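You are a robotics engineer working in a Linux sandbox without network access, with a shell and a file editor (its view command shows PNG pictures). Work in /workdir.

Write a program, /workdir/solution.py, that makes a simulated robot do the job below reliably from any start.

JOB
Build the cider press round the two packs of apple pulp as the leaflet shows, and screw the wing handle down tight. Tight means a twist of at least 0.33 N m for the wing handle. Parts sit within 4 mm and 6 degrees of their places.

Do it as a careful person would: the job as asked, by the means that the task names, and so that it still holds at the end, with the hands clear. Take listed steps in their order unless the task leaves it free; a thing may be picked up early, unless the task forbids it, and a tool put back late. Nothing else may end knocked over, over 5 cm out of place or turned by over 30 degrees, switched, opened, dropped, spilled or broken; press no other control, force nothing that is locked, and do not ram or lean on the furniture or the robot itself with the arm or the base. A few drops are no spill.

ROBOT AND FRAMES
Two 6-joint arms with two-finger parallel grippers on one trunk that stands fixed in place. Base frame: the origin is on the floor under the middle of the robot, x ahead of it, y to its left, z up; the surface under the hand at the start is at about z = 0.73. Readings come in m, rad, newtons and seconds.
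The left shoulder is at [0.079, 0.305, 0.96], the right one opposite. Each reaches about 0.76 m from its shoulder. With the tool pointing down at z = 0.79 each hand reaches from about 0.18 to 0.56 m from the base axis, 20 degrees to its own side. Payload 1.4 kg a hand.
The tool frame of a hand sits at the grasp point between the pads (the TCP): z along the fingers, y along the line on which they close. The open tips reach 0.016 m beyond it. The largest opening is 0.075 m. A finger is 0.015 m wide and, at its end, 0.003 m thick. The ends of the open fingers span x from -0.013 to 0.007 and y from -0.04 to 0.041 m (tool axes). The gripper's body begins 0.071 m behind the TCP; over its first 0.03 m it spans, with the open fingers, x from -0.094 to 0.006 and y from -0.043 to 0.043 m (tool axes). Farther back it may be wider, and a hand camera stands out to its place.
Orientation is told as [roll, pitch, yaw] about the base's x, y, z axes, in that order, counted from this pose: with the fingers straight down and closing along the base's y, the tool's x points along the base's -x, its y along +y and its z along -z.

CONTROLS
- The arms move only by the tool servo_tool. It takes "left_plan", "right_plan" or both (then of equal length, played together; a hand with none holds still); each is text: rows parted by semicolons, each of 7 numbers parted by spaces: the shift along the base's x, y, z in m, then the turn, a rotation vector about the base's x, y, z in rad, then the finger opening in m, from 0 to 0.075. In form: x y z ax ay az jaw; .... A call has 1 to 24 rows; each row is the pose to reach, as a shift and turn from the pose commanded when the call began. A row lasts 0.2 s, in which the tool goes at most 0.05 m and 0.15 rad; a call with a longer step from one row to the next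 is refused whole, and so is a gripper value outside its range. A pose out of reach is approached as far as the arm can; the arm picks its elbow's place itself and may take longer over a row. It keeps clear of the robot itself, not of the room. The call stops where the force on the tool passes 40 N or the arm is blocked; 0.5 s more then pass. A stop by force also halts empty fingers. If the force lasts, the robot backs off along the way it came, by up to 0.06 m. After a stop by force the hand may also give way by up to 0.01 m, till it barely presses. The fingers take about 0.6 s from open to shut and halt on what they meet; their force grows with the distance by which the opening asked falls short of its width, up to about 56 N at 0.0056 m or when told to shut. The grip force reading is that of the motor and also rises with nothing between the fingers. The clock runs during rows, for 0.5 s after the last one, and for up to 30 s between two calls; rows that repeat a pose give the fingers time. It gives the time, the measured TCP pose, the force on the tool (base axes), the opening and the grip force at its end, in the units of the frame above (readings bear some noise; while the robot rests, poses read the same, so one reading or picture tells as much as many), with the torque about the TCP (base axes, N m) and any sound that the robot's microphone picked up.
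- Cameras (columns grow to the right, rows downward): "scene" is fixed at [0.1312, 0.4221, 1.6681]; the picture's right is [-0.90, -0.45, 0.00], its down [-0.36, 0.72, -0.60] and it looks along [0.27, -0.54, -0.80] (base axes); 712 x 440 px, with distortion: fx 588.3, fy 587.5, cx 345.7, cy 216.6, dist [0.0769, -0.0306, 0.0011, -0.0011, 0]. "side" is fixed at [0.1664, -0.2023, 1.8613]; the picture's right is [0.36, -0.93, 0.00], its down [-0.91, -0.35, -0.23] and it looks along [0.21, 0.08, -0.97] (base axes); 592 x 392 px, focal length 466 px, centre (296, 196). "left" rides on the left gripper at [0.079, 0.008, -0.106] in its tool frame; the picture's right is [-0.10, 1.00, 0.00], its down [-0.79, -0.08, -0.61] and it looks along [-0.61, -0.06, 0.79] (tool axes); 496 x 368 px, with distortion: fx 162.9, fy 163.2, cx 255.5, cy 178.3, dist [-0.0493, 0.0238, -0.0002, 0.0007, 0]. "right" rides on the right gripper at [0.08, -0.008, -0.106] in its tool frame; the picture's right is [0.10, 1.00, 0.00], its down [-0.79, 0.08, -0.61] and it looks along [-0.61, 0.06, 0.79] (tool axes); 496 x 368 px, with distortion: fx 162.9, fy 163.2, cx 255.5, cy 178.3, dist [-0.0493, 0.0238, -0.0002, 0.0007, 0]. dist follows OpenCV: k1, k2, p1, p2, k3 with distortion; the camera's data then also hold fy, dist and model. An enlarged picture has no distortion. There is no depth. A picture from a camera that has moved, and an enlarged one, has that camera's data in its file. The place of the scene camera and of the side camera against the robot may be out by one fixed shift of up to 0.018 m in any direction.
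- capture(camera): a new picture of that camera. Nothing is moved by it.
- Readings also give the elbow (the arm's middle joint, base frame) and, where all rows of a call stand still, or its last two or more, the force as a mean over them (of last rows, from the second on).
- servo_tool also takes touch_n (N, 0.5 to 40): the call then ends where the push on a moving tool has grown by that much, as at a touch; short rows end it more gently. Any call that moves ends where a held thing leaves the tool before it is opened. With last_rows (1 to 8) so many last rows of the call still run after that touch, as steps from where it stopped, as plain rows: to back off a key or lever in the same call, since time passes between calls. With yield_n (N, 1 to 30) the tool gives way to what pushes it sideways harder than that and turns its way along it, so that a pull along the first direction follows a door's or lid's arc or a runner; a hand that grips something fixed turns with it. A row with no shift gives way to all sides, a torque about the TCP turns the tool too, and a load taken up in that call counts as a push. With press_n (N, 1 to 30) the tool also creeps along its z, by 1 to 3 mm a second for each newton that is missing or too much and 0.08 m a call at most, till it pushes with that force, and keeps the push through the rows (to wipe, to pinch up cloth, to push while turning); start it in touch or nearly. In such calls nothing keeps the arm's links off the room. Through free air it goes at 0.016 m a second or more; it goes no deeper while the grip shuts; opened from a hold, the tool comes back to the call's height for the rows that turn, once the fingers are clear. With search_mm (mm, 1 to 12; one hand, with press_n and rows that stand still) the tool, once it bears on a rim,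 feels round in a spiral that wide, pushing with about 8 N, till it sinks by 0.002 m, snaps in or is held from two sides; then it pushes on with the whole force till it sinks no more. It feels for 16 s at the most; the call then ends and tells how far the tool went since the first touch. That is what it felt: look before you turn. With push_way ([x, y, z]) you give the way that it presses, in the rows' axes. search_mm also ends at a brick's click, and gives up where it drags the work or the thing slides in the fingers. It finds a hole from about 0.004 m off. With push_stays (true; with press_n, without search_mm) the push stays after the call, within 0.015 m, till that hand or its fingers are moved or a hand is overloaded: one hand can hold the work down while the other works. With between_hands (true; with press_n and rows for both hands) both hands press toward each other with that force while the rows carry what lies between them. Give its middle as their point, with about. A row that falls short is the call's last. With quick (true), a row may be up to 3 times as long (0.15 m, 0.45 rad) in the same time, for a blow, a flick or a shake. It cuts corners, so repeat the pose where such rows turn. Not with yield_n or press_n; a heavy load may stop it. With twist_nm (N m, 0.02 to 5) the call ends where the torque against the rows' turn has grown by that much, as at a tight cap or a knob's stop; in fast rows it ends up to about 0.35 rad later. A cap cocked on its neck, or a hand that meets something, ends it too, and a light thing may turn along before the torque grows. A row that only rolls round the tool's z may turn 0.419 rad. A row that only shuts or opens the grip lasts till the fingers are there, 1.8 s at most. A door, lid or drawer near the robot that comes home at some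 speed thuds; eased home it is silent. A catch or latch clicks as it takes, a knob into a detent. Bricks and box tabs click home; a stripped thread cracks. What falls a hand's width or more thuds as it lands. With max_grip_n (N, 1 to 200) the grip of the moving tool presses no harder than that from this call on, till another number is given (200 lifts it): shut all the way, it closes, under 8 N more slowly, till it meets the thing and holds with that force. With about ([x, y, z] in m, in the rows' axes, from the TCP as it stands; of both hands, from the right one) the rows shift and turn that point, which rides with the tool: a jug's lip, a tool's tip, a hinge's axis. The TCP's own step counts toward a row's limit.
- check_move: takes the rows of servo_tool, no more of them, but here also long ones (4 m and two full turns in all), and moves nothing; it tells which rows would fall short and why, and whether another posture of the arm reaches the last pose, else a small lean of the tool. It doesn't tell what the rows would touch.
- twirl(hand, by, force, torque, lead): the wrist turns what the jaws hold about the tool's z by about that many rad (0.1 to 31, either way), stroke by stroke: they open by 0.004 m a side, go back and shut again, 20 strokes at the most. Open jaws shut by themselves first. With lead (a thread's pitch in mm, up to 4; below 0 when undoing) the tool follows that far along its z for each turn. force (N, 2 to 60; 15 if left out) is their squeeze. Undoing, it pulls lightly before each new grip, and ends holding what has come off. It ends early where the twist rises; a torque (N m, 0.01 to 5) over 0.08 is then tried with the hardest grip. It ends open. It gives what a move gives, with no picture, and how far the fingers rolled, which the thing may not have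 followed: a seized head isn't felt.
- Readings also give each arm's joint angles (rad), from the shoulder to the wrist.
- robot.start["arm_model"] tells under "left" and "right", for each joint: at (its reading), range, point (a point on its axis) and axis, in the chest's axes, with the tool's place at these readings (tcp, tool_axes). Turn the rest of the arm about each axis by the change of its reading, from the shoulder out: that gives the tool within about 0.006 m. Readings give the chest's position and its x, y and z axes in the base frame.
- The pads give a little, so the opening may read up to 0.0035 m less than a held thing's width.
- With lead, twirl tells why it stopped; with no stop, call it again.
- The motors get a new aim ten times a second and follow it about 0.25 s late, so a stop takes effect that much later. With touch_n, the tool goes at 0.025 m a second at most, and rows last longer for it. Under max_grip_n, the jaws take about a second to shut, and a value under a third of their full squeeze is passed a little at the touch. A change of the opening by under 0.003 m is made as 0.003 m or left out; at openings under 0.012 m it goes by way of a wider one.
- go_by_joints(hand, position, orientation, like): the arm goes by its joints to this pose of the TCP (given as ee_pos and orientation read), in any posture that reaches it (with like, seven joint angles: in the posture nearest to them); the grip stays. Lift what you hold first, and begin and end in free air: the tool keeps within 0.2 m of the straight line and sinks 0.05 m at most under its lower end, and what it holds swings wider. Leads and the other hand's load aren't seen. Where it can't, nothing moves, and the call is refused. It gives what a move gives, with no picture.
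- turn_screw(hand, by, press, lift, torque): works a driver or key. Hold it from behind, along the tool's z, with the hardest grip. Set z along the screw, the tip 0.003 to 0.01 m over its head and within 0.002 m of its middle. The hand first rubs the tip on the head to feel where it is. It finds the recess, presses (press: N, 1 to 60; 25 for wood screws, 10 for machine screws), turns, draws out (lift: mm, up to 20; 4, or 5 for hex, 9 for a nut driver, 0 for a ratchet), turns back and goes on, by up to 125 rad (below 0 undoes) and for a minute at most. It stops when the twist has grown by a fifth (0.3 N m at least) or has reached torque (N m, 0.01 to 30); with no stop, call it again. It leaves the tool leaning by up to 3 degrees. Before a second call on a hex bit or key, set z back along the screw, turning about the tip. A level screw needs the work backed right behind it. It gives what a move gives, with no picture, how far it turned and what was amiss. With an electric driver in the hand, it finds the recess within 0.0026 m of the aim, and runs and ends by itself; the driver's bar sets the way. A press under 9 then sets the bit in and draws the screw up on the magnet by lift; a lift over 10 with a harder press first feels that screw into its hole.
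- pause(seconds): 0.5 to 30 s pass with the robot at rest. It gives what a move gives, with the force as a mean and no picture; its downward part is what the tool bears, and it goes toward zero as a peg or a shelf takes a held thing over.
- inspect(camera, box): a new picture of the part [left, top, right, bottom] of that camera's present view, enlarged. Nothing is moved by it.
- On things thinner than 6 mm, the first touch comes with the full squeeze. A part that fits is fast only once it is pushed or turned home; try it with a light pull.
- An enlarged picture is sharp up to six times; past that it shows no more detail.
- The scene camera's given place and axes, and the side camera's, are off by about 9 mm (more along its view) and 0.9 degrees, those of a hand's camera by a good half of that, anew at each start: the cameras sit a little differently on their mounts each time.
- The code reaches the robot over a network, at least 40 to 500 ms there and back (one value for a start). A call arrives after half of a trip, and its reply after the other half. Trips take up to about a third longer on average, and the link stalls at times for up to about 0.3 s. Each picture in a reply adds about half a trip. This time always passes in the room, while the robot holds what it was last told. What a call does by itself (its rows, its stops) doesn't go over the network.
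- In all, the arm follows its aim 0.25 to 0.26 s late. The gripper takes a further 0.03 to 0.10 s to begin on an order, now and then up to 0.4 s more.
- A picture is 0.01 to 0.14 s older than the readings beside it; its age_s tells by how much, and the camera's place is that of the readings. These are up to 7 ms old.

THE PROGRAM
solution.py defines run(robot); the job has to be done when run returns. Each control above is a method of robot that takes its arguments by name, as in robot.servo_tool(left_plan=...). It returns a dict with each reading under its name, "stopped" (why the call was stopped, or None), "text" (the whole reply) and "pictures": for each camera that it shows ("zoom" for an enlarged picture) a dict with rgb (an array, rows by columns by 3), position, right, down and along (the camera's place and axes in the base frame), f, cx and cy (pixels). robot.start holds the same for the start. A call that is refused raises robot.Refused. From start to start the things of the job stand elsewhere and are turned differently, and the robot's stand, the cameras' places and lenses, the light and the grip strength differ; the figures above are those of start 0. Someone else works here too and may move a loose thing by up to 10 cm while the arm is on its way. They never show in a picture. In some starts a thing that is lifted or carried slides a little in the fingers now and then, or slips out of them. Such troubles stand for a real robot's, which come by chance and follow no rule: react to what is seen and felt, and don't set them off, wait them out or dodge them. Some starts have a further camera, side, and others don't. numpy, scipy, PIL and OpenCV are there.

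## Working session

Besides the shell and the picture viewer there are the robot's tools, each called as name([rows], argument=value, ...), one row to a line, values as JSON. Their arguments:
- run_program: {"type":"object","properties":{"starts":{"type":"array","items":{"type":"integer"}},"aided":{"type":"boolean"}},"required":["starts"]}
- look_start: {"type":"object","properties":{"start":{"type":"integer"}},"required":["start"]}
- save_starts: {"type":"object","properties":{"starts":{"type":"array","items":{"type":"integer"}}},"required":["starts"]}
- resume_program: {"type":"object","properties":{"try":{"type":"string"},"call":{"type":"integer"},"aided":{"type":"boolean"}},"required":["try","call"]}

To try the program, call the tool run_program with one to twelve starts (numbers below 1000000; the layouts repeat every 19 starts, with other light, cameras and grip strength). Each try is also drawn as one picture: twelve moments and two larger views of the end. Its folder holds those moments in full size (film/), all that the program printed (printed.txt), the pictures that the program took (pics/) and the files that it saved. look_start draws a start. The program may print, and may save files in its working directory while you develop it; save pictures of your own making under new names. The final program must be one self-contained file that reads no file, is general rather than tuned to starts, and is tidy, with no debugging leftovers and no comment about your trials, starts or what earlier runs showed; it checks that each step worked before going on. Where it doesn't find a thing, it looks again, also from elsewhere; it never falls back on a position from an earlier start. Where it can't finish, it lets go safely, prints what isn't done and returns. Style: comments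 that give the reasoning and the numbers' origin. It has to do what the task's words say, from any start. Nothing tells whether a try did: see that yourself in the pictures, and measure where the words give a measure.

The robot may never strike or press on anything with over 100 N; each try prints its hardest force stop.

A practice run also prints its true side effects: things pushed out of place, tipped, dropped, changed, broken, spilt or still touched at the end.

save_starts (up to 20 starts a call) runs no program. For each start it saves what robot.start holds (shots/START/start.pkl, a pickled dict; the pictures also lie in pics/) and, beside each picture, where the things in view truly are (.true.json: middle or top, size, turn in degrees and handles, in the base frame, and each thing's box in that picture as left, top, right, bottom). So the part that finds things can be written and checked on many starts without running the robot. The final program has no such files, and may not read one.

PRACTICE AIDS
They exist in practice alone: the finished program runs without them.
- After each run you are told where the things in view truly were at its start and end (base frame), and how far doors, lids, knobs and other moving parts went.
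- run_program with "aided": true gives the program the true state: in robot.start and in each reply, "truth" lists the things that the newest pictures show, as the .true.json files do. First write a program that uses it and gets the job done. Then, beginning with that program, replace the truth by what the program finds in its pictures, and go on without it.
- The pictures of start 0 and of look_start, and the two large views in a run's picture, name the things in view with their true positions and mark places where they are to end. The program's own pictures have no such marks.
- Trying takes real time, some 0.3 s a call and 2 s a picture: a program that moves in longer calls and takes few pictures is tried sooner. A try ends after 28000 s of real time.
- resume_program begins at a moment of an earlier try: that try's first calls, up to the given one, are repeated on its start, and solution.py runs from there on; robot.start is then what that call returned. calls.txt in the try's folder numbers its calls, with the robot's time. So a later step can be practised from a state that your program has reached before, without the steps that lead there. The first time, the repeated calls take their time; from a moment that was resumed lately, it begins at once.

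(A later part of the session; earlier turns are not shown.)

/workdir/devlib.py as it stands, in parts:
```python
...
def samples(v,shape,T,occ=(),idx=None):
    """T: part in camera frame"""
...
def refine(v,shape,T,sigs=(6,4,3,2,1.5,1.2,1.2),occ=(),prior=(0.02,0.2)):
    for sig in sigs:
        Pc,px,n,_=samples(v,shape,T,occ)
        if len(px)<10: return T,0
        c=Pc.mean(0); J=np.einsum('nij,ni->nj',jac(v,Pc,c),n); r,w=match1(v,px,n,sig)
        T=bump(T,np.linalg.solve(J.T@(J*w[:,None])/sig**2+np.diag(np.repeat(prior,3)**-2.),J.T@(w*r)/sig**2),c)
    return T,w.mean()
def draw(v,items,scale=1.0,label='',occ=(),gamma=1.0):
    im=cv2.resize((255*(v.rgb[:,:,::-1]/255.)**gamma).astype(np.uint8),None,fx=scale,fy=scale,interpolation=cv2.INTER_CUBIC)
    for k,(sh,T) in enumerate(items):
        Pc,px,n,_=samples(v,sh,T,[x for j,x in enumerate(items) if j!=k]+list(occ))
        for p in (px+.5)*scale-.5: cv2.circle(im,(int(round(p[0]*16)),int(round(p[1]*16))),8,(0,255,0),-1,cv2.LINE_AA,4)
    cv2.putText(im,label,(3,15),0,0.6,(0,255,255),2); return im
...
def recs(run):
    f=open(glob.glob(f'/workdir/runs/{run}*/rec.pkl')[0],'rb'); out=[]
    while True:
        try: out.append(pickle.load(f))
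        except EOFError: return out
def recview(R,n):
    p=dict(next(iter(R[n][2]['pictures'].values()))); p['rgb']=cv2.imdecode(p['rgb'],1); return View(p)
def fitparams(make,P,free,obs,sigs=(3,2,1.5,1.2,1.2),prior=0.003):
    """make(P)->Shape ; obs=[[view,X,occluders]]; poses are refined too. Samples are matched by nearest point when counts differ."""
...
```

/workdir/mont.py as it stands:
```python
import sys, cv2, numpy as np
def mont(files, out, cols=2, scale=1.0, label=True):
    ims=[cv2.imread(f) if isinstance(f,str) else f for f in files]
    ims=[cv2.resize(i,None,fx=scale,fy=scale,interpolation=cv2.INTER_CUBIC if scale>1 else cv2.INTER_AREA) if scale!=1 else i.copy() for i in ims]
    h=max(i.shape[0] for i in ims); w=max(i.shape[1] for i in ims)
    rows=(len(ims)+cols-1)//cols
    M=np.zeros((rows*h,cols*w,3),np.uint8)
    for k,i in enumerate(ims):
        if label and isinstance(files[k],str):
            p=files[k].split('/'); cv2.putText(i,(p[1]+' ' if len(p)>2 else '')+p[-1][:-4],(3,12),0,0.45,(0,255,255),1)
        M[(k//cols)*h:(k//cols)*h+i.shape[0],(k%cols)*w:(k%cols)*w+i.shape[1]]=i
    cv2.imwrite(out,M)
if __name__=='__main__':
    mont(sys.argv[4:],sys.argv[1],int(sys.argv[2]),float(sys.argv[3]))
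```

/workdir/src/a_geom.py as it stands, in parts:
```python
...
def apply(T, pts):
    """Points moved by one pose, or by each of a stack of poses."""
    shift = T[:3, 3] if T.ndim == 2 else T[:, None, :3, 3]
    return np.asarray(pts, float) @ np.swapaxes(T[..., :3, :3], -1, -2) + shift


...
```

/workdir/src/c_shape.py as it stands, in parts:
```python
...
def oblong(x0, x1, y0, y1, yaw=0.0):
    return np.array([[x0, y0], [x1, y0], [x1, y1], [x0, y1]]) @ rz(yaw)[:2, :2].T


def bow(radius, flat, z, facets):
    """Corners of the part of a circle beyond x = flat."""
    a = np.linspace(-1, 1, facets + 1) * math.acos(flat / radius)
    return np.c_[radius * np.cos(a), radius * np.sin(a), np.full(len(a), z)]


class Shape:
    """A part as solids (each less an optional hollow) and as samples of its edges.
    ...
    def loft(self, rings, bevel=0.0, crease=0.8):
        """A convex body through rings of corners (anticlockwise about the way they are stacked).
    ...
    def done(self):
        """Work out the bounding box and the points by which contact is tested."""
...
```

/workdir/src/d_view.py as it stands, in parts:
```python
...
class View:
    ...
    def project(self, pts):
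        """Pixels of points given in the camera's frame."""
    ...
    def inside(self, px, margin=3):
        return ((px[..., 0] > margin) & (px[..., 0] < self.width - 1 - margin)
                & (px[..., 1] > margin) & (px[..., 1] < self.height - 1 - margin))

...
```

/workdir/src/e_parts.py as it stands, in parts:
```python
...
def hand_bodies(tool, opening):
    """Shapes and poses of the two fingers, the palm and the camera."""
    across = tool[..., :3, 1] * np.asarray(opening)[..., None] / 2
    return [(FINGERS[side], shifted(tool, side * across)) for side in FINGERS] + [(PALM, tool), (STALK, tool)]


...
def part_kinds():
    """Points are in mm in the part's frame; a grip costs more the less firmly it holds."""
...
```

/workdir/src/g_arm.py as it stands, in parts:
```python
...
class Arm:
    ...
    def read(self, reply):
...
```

View /tmp/m.png

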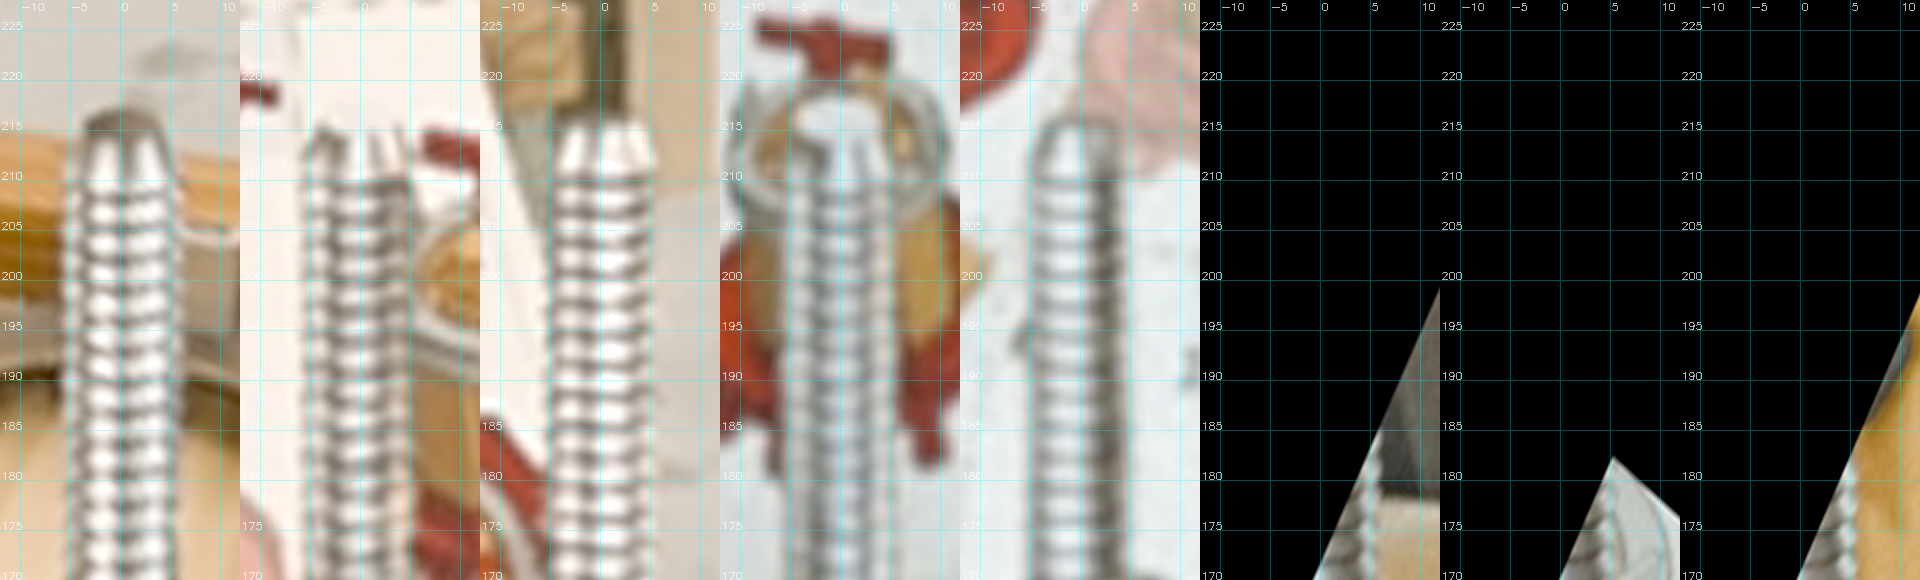

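View /tmp/m2.png

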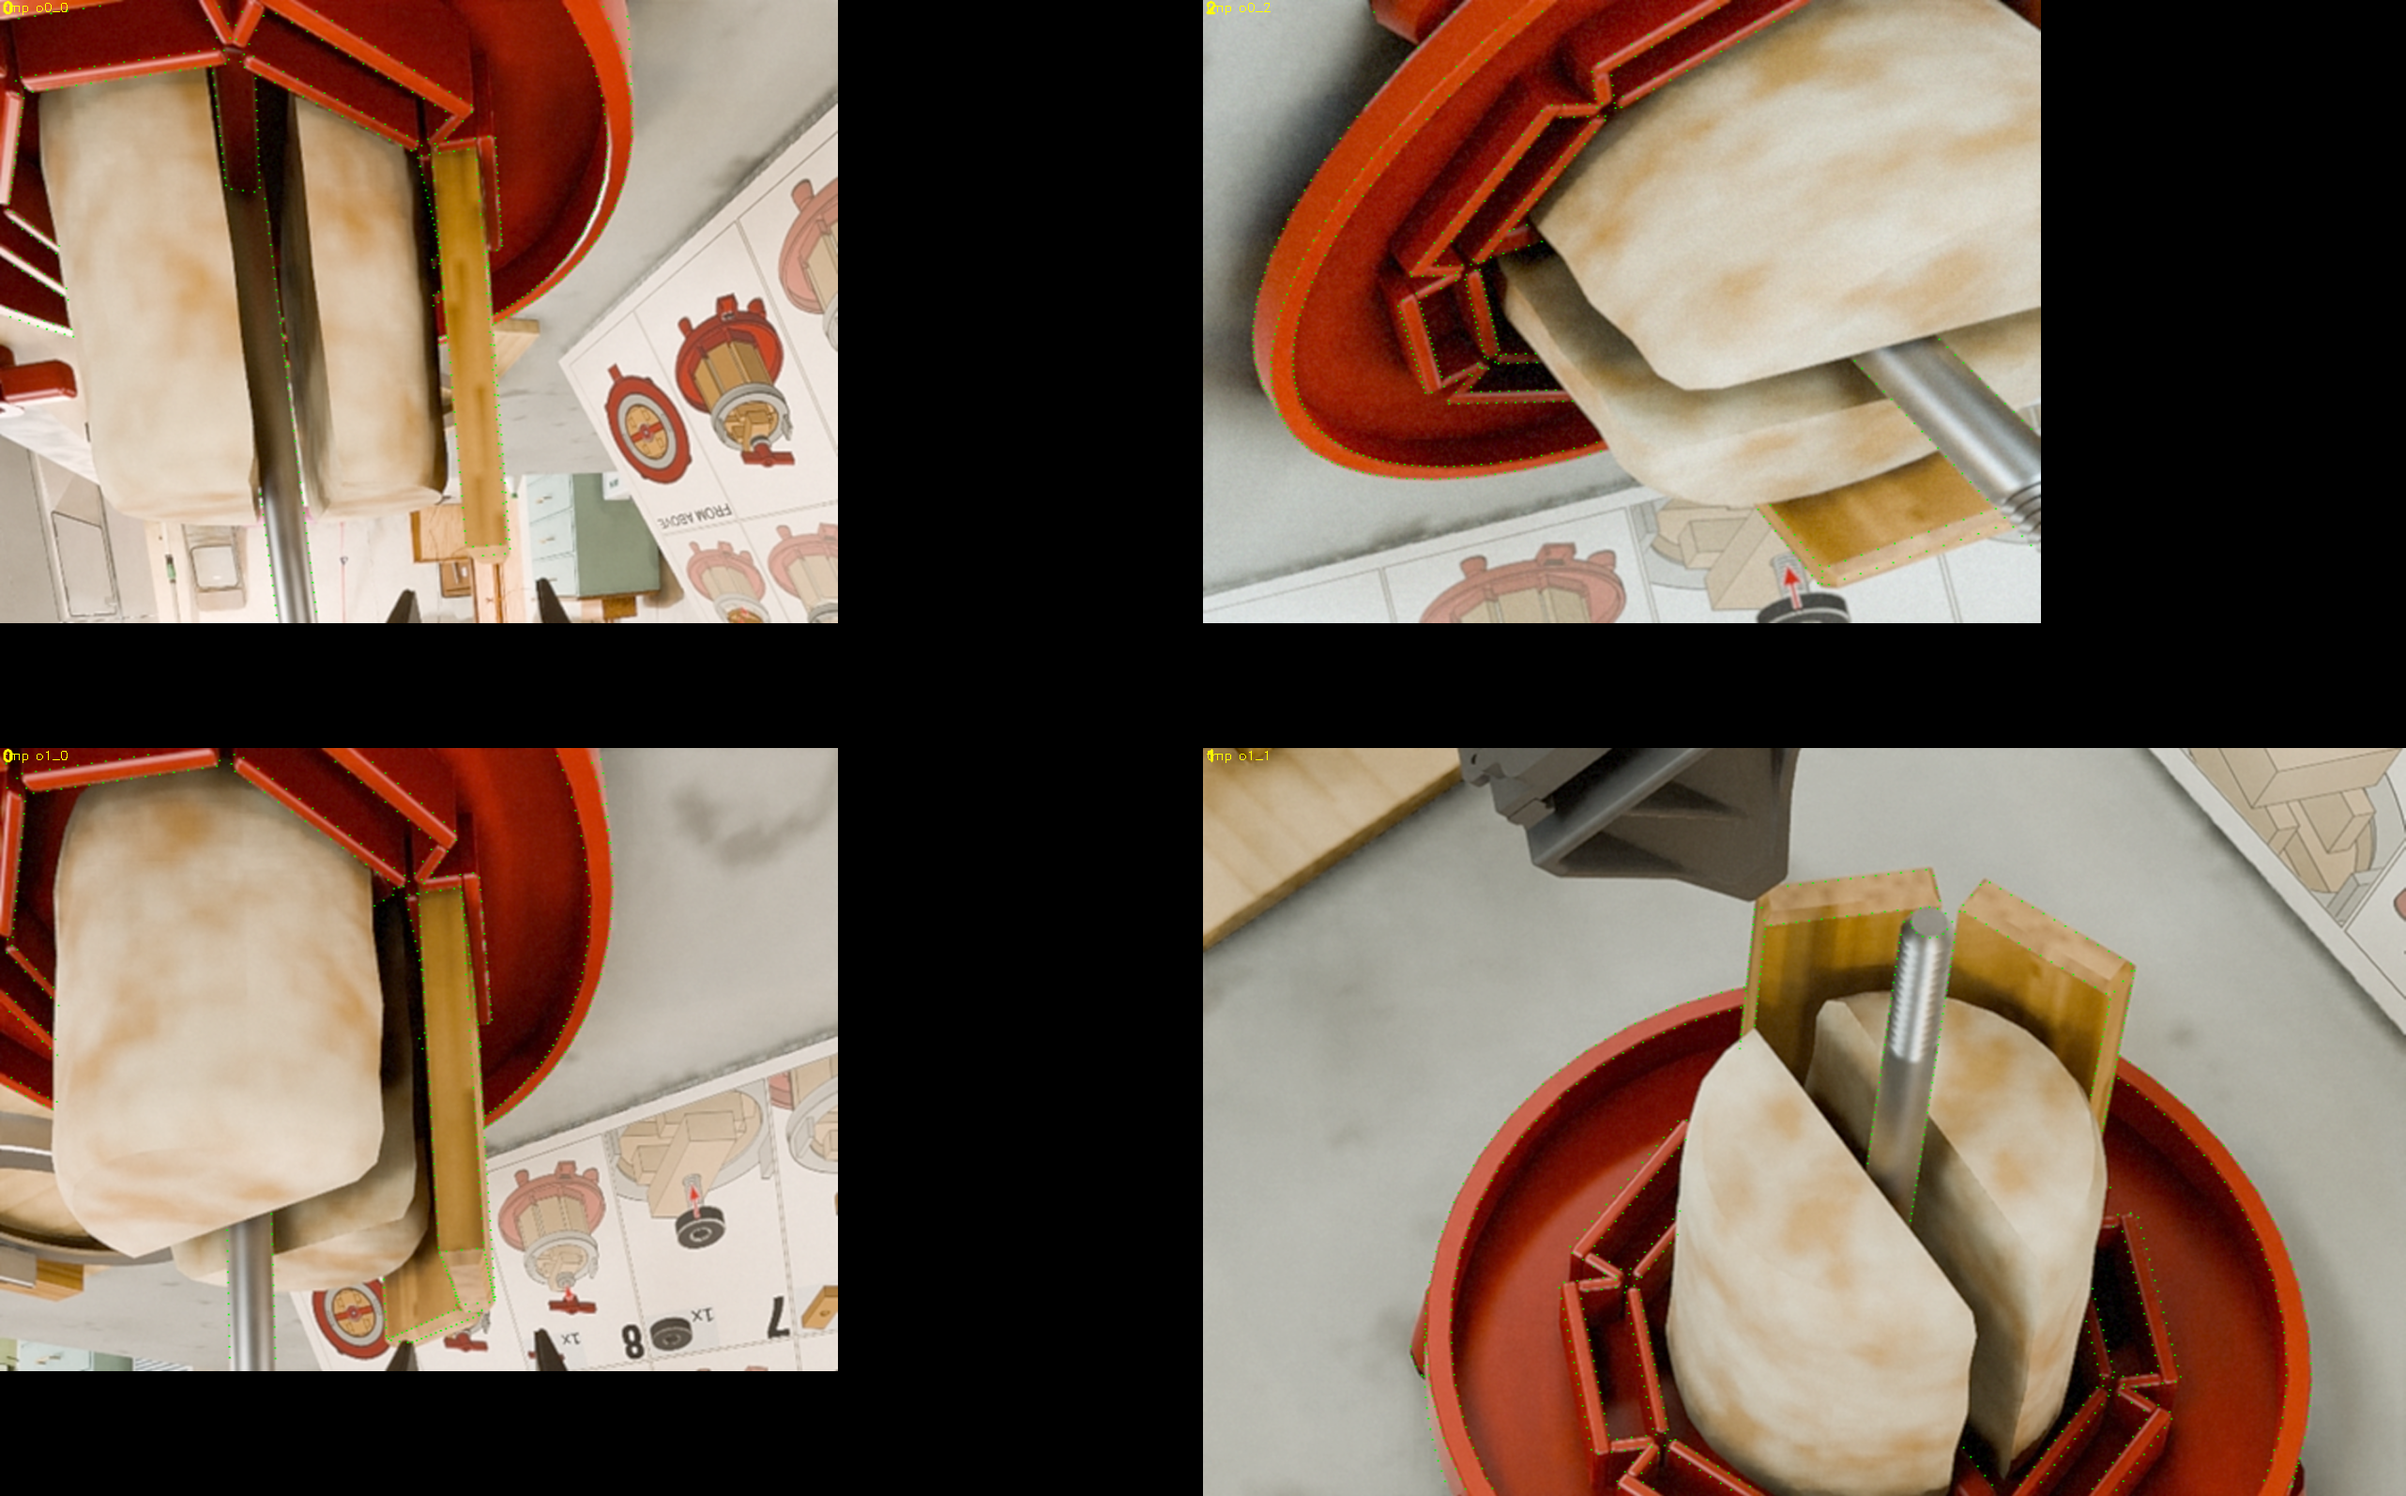

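```bash
cd /workdir; cat > /tmp/p7.py <<'E'
exec(open('/workdir/devlib.py').read())
R=recs('008'); st=pickle.load(open('/tmp/st8.pkl','rb')); K=part_kinds()
fs=[]
for n in (97,107,108,110,135,145,147,148):
    v=recview(R,n); cv2.imwrite(f'/tmp/o{n}.png',draw(v,[],2,str(n),gamma=0.8)); fs.append(f'/tmp/o{n}.png')
os.system('python3 /workdir/mont.py /tmp/m.png 4 0.55 '+' '.join(fs))
E
python3 /tmp/p7.py
```

```text
(no output)
```

View /tmp/m.png

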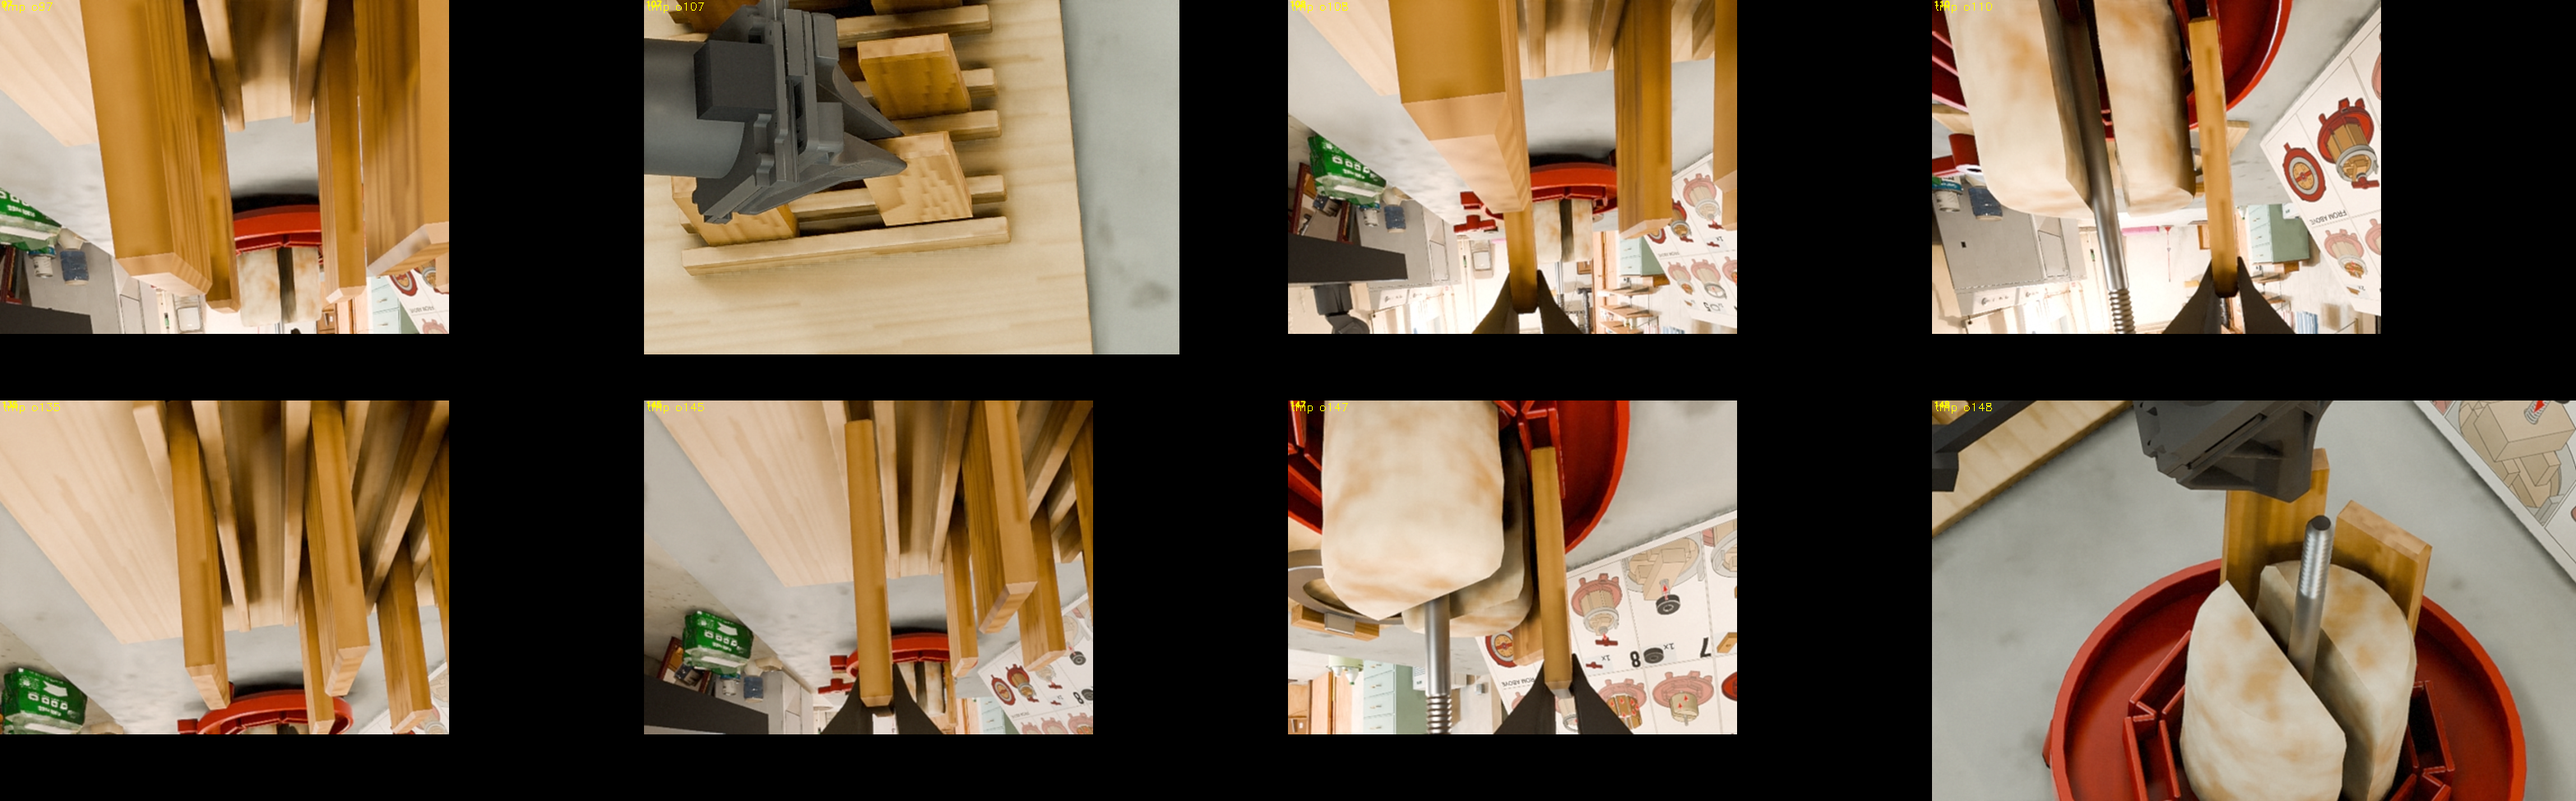

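```bash
cd /workdir; cat > /tmp/p8.py <<'E'
exec(open('/workdir/devlib.py').read())
R=recs('008'); st=pickle.load(open('/tmp/st8.pkl','rb')); K=part_kinds()
def make(P):
    s=Shape(); w,t=P['w'],P['t']
    s.loft([np.c_[oblong(-t+c,t-c,-w+c,w-c),[z]*4] for c,z in ((P['cb'],0),(0,P['hb']),(0,0.115-P['ht']),(P['ct'],0.115))],crease=0.3); return s.done()
P=dict(w=.021,t=.0055,cb=.002,hb=.003,ct=.002,ht=.003); sh=make(P); obs=[]
for n,cam,things,arms in st:
    if n in (97,98,107,108,110,117,130,135,136,145,147,148,151,152,164,165):
        v=recview(R,n)
        for i,t in enumerate(things):
            if t[0]!='stave': continue
            occ=[(K[u[0]].shape,u[1]) for j,u in enumerate(things) if j!=i]+[b for a in arms for b in hand_bodies(a[1],a[2])[:3]]
            if len(samples(v,sh,t[1],occ)[0])<80: continue
            X,q=refine(v,sh,t[1],(10,6,4,3,2,1.5),occ,(0.003,0.03))
            if q>0.5: obs.append([v,X,occ]); print(n,round(q,2),end='; ')
P=fitparams(make,P,['cb','hb','ct','ht','t'],obs,(4,3,2,2,1.5,1.2)); sh=make(P); ims=[]
for o in obs:
    v,X,_=o; im=draw(v,[(sh,X)],3,'',o[2],0.8)
    for z in (0.002,0.113):
        c=apply(X,[0,0,z]); p=(v.project(c)*3).astype(int); r=int(3*v.focal[0]*0.028/c[2])
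        if v.inside(p/3,15) and r>150: ims.append(cv2.resize(cv2.getRectSubPix(im,(2*r,2*r),tuple(map(float,p))),(330,330),interpolation=cv2.INTER_AREA))
ims=ims[:24]; ims+=[ims[0]*0]*(-len(ims)%6)
cv2.imwrite('/tmp/m.png',np.vstack([np.hstack(ims[k:k+6]) for k in range(0,len(ims),6)]))
E
python3 /tmp/p8.py
```

```text
97 0.53; 97 0.78; 97 0.53; 98 0.62; 107 0.61; 108 0.77; 108 0.61; 110 0.67; 117 0.64; 130 0.72; 135 0.75; 135 0.65; 135 0.72; 136 0.72; 145 0.78; 145 0.71; 145 0.64; 145 0.74; 147 0.66; 148 0.71; 148 0.75; 151 0.65; 152 0.73; 152 0.76; 164 0.66; 164 0.64; 165 0.73; 165 0.75; cb=5.3(1.3) hb=5.1(1.1) ct=1.6(0.1) ht=3.2(0.1) t=5.6(0.1) q 0.676
```

View /tmp/m.png

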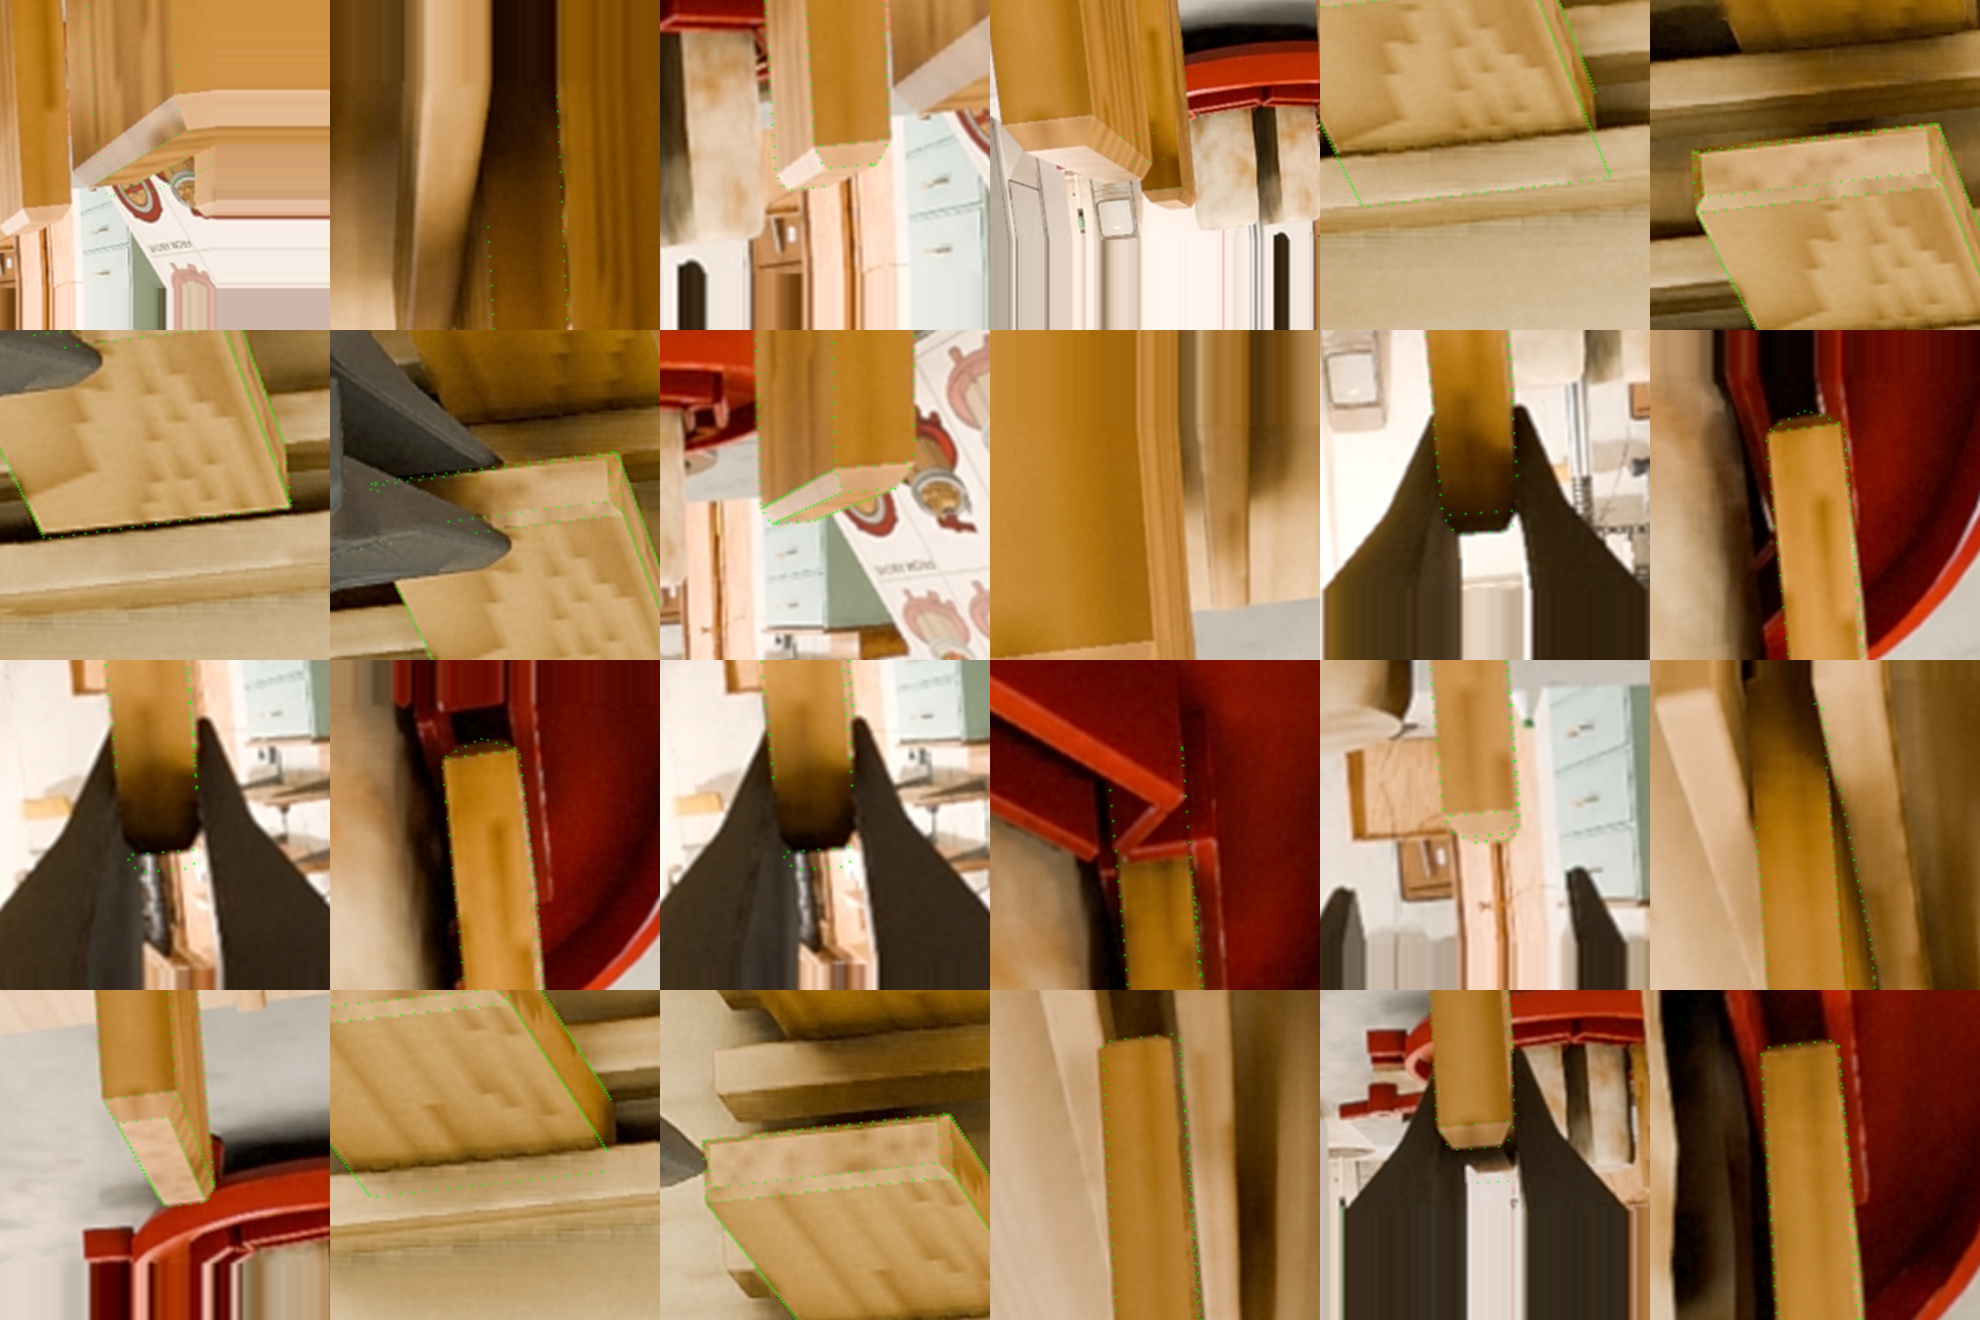

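```bash
cd /workdir; cat > /tmp/p9.py <<'E'
exec(open('/workdir/devlib.py').read())
R=recs('008'); st=pickle.load(open('/tmp/st8.pkl','rb')); K=part_kinds()
def make(P):
    s=Shape(0.003); H=0.094
    def ring(i,f,z):
        r=bow(P['R']-i,0.0082+f,z,10); r[:,1]*=1+P['sy']/0.048; return r
    s.loft([ring(P['i0'],P['f0'],0),ring(P['i1'],0,P['z1']),ring(0,0,H/2),ring(P['i2'],0,H-P['z2']),ring(P['i3'],P['f3'],H)]); return s.done()
P=dict(R=.0482,sy=0,i0=.003,f0=.002,i1=.001,z1=.008,i2=.001,z2=.008,i3=.003,f3=.002); sh=make(P); obs=[]
for n,cam,things,arms in st:
    if n in (29,30,38,39,41,42,59,60,61,64,65,71,72,75,76,77,93,94,130,148):
        v=recview(R,n)
        for i,t in enumerate(things):
            if t[0]!='pack': continue
            occ=[(K[u[0]].shape,u[1]) for j,u in enumerate(things) if j!=i]+[b for a in arms for b in hand_bodies(a[1],a[2])[:3]]
            if len(samples(v,sh,t[1],occ)[0])<60: continue
            X,q=refine(v,sh,t[1],(10,6,4,3,2.5),occ,(0.003,0.03))
            if q>0.4: obs.append([v,X,occ]); print(n,round(q,2),end='; ')
P=fitparams(make,P,[k for k in P if k!='R'],obs,(5,4,3,3,2.5,2.5)); sh=make(P)
for i,o in enumerate(obs[:20]): cv2.imwrite('/tmp/o%02d.png'%i,draw(o[0],[(sh,o[1])],1,'',o[2],1.6))
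os.system('python3 /workdir/mont.py /tmp/m.png 5 0.75 '+' '.join('/tmp/o%02d.png'%i for i in range(min(20,len(obs)))))
E
python3 /tmp/p9.py
```

```text
29 0.74; 30 0.62; 38 0.65; 39 0.76; 41 0.77; 42 0.55; 59 0.5; 60 0.66; 61 0.78; 64 0.5; 65 0.62; 71 0.67; 72 0.76; 75 0.77; 75 0.71; 76 0.68; 76 0.79; 77 0.73; 77 0.53; 93 0.68; 93 0.67; 94 0.63; 94 0.67; 130 0.66; 130 0.64; 148 0.6; 148 0.63; sy=0.5(0.3) i0=3.0(0.6) f0=1.1(0.6) i1=0.7(0.4) z1=8.8(1.6) i2=0.5(0.3) z2=8.4(1.2) i3=1.7(0.3) f3=2.8(0.4) q 0.701
```

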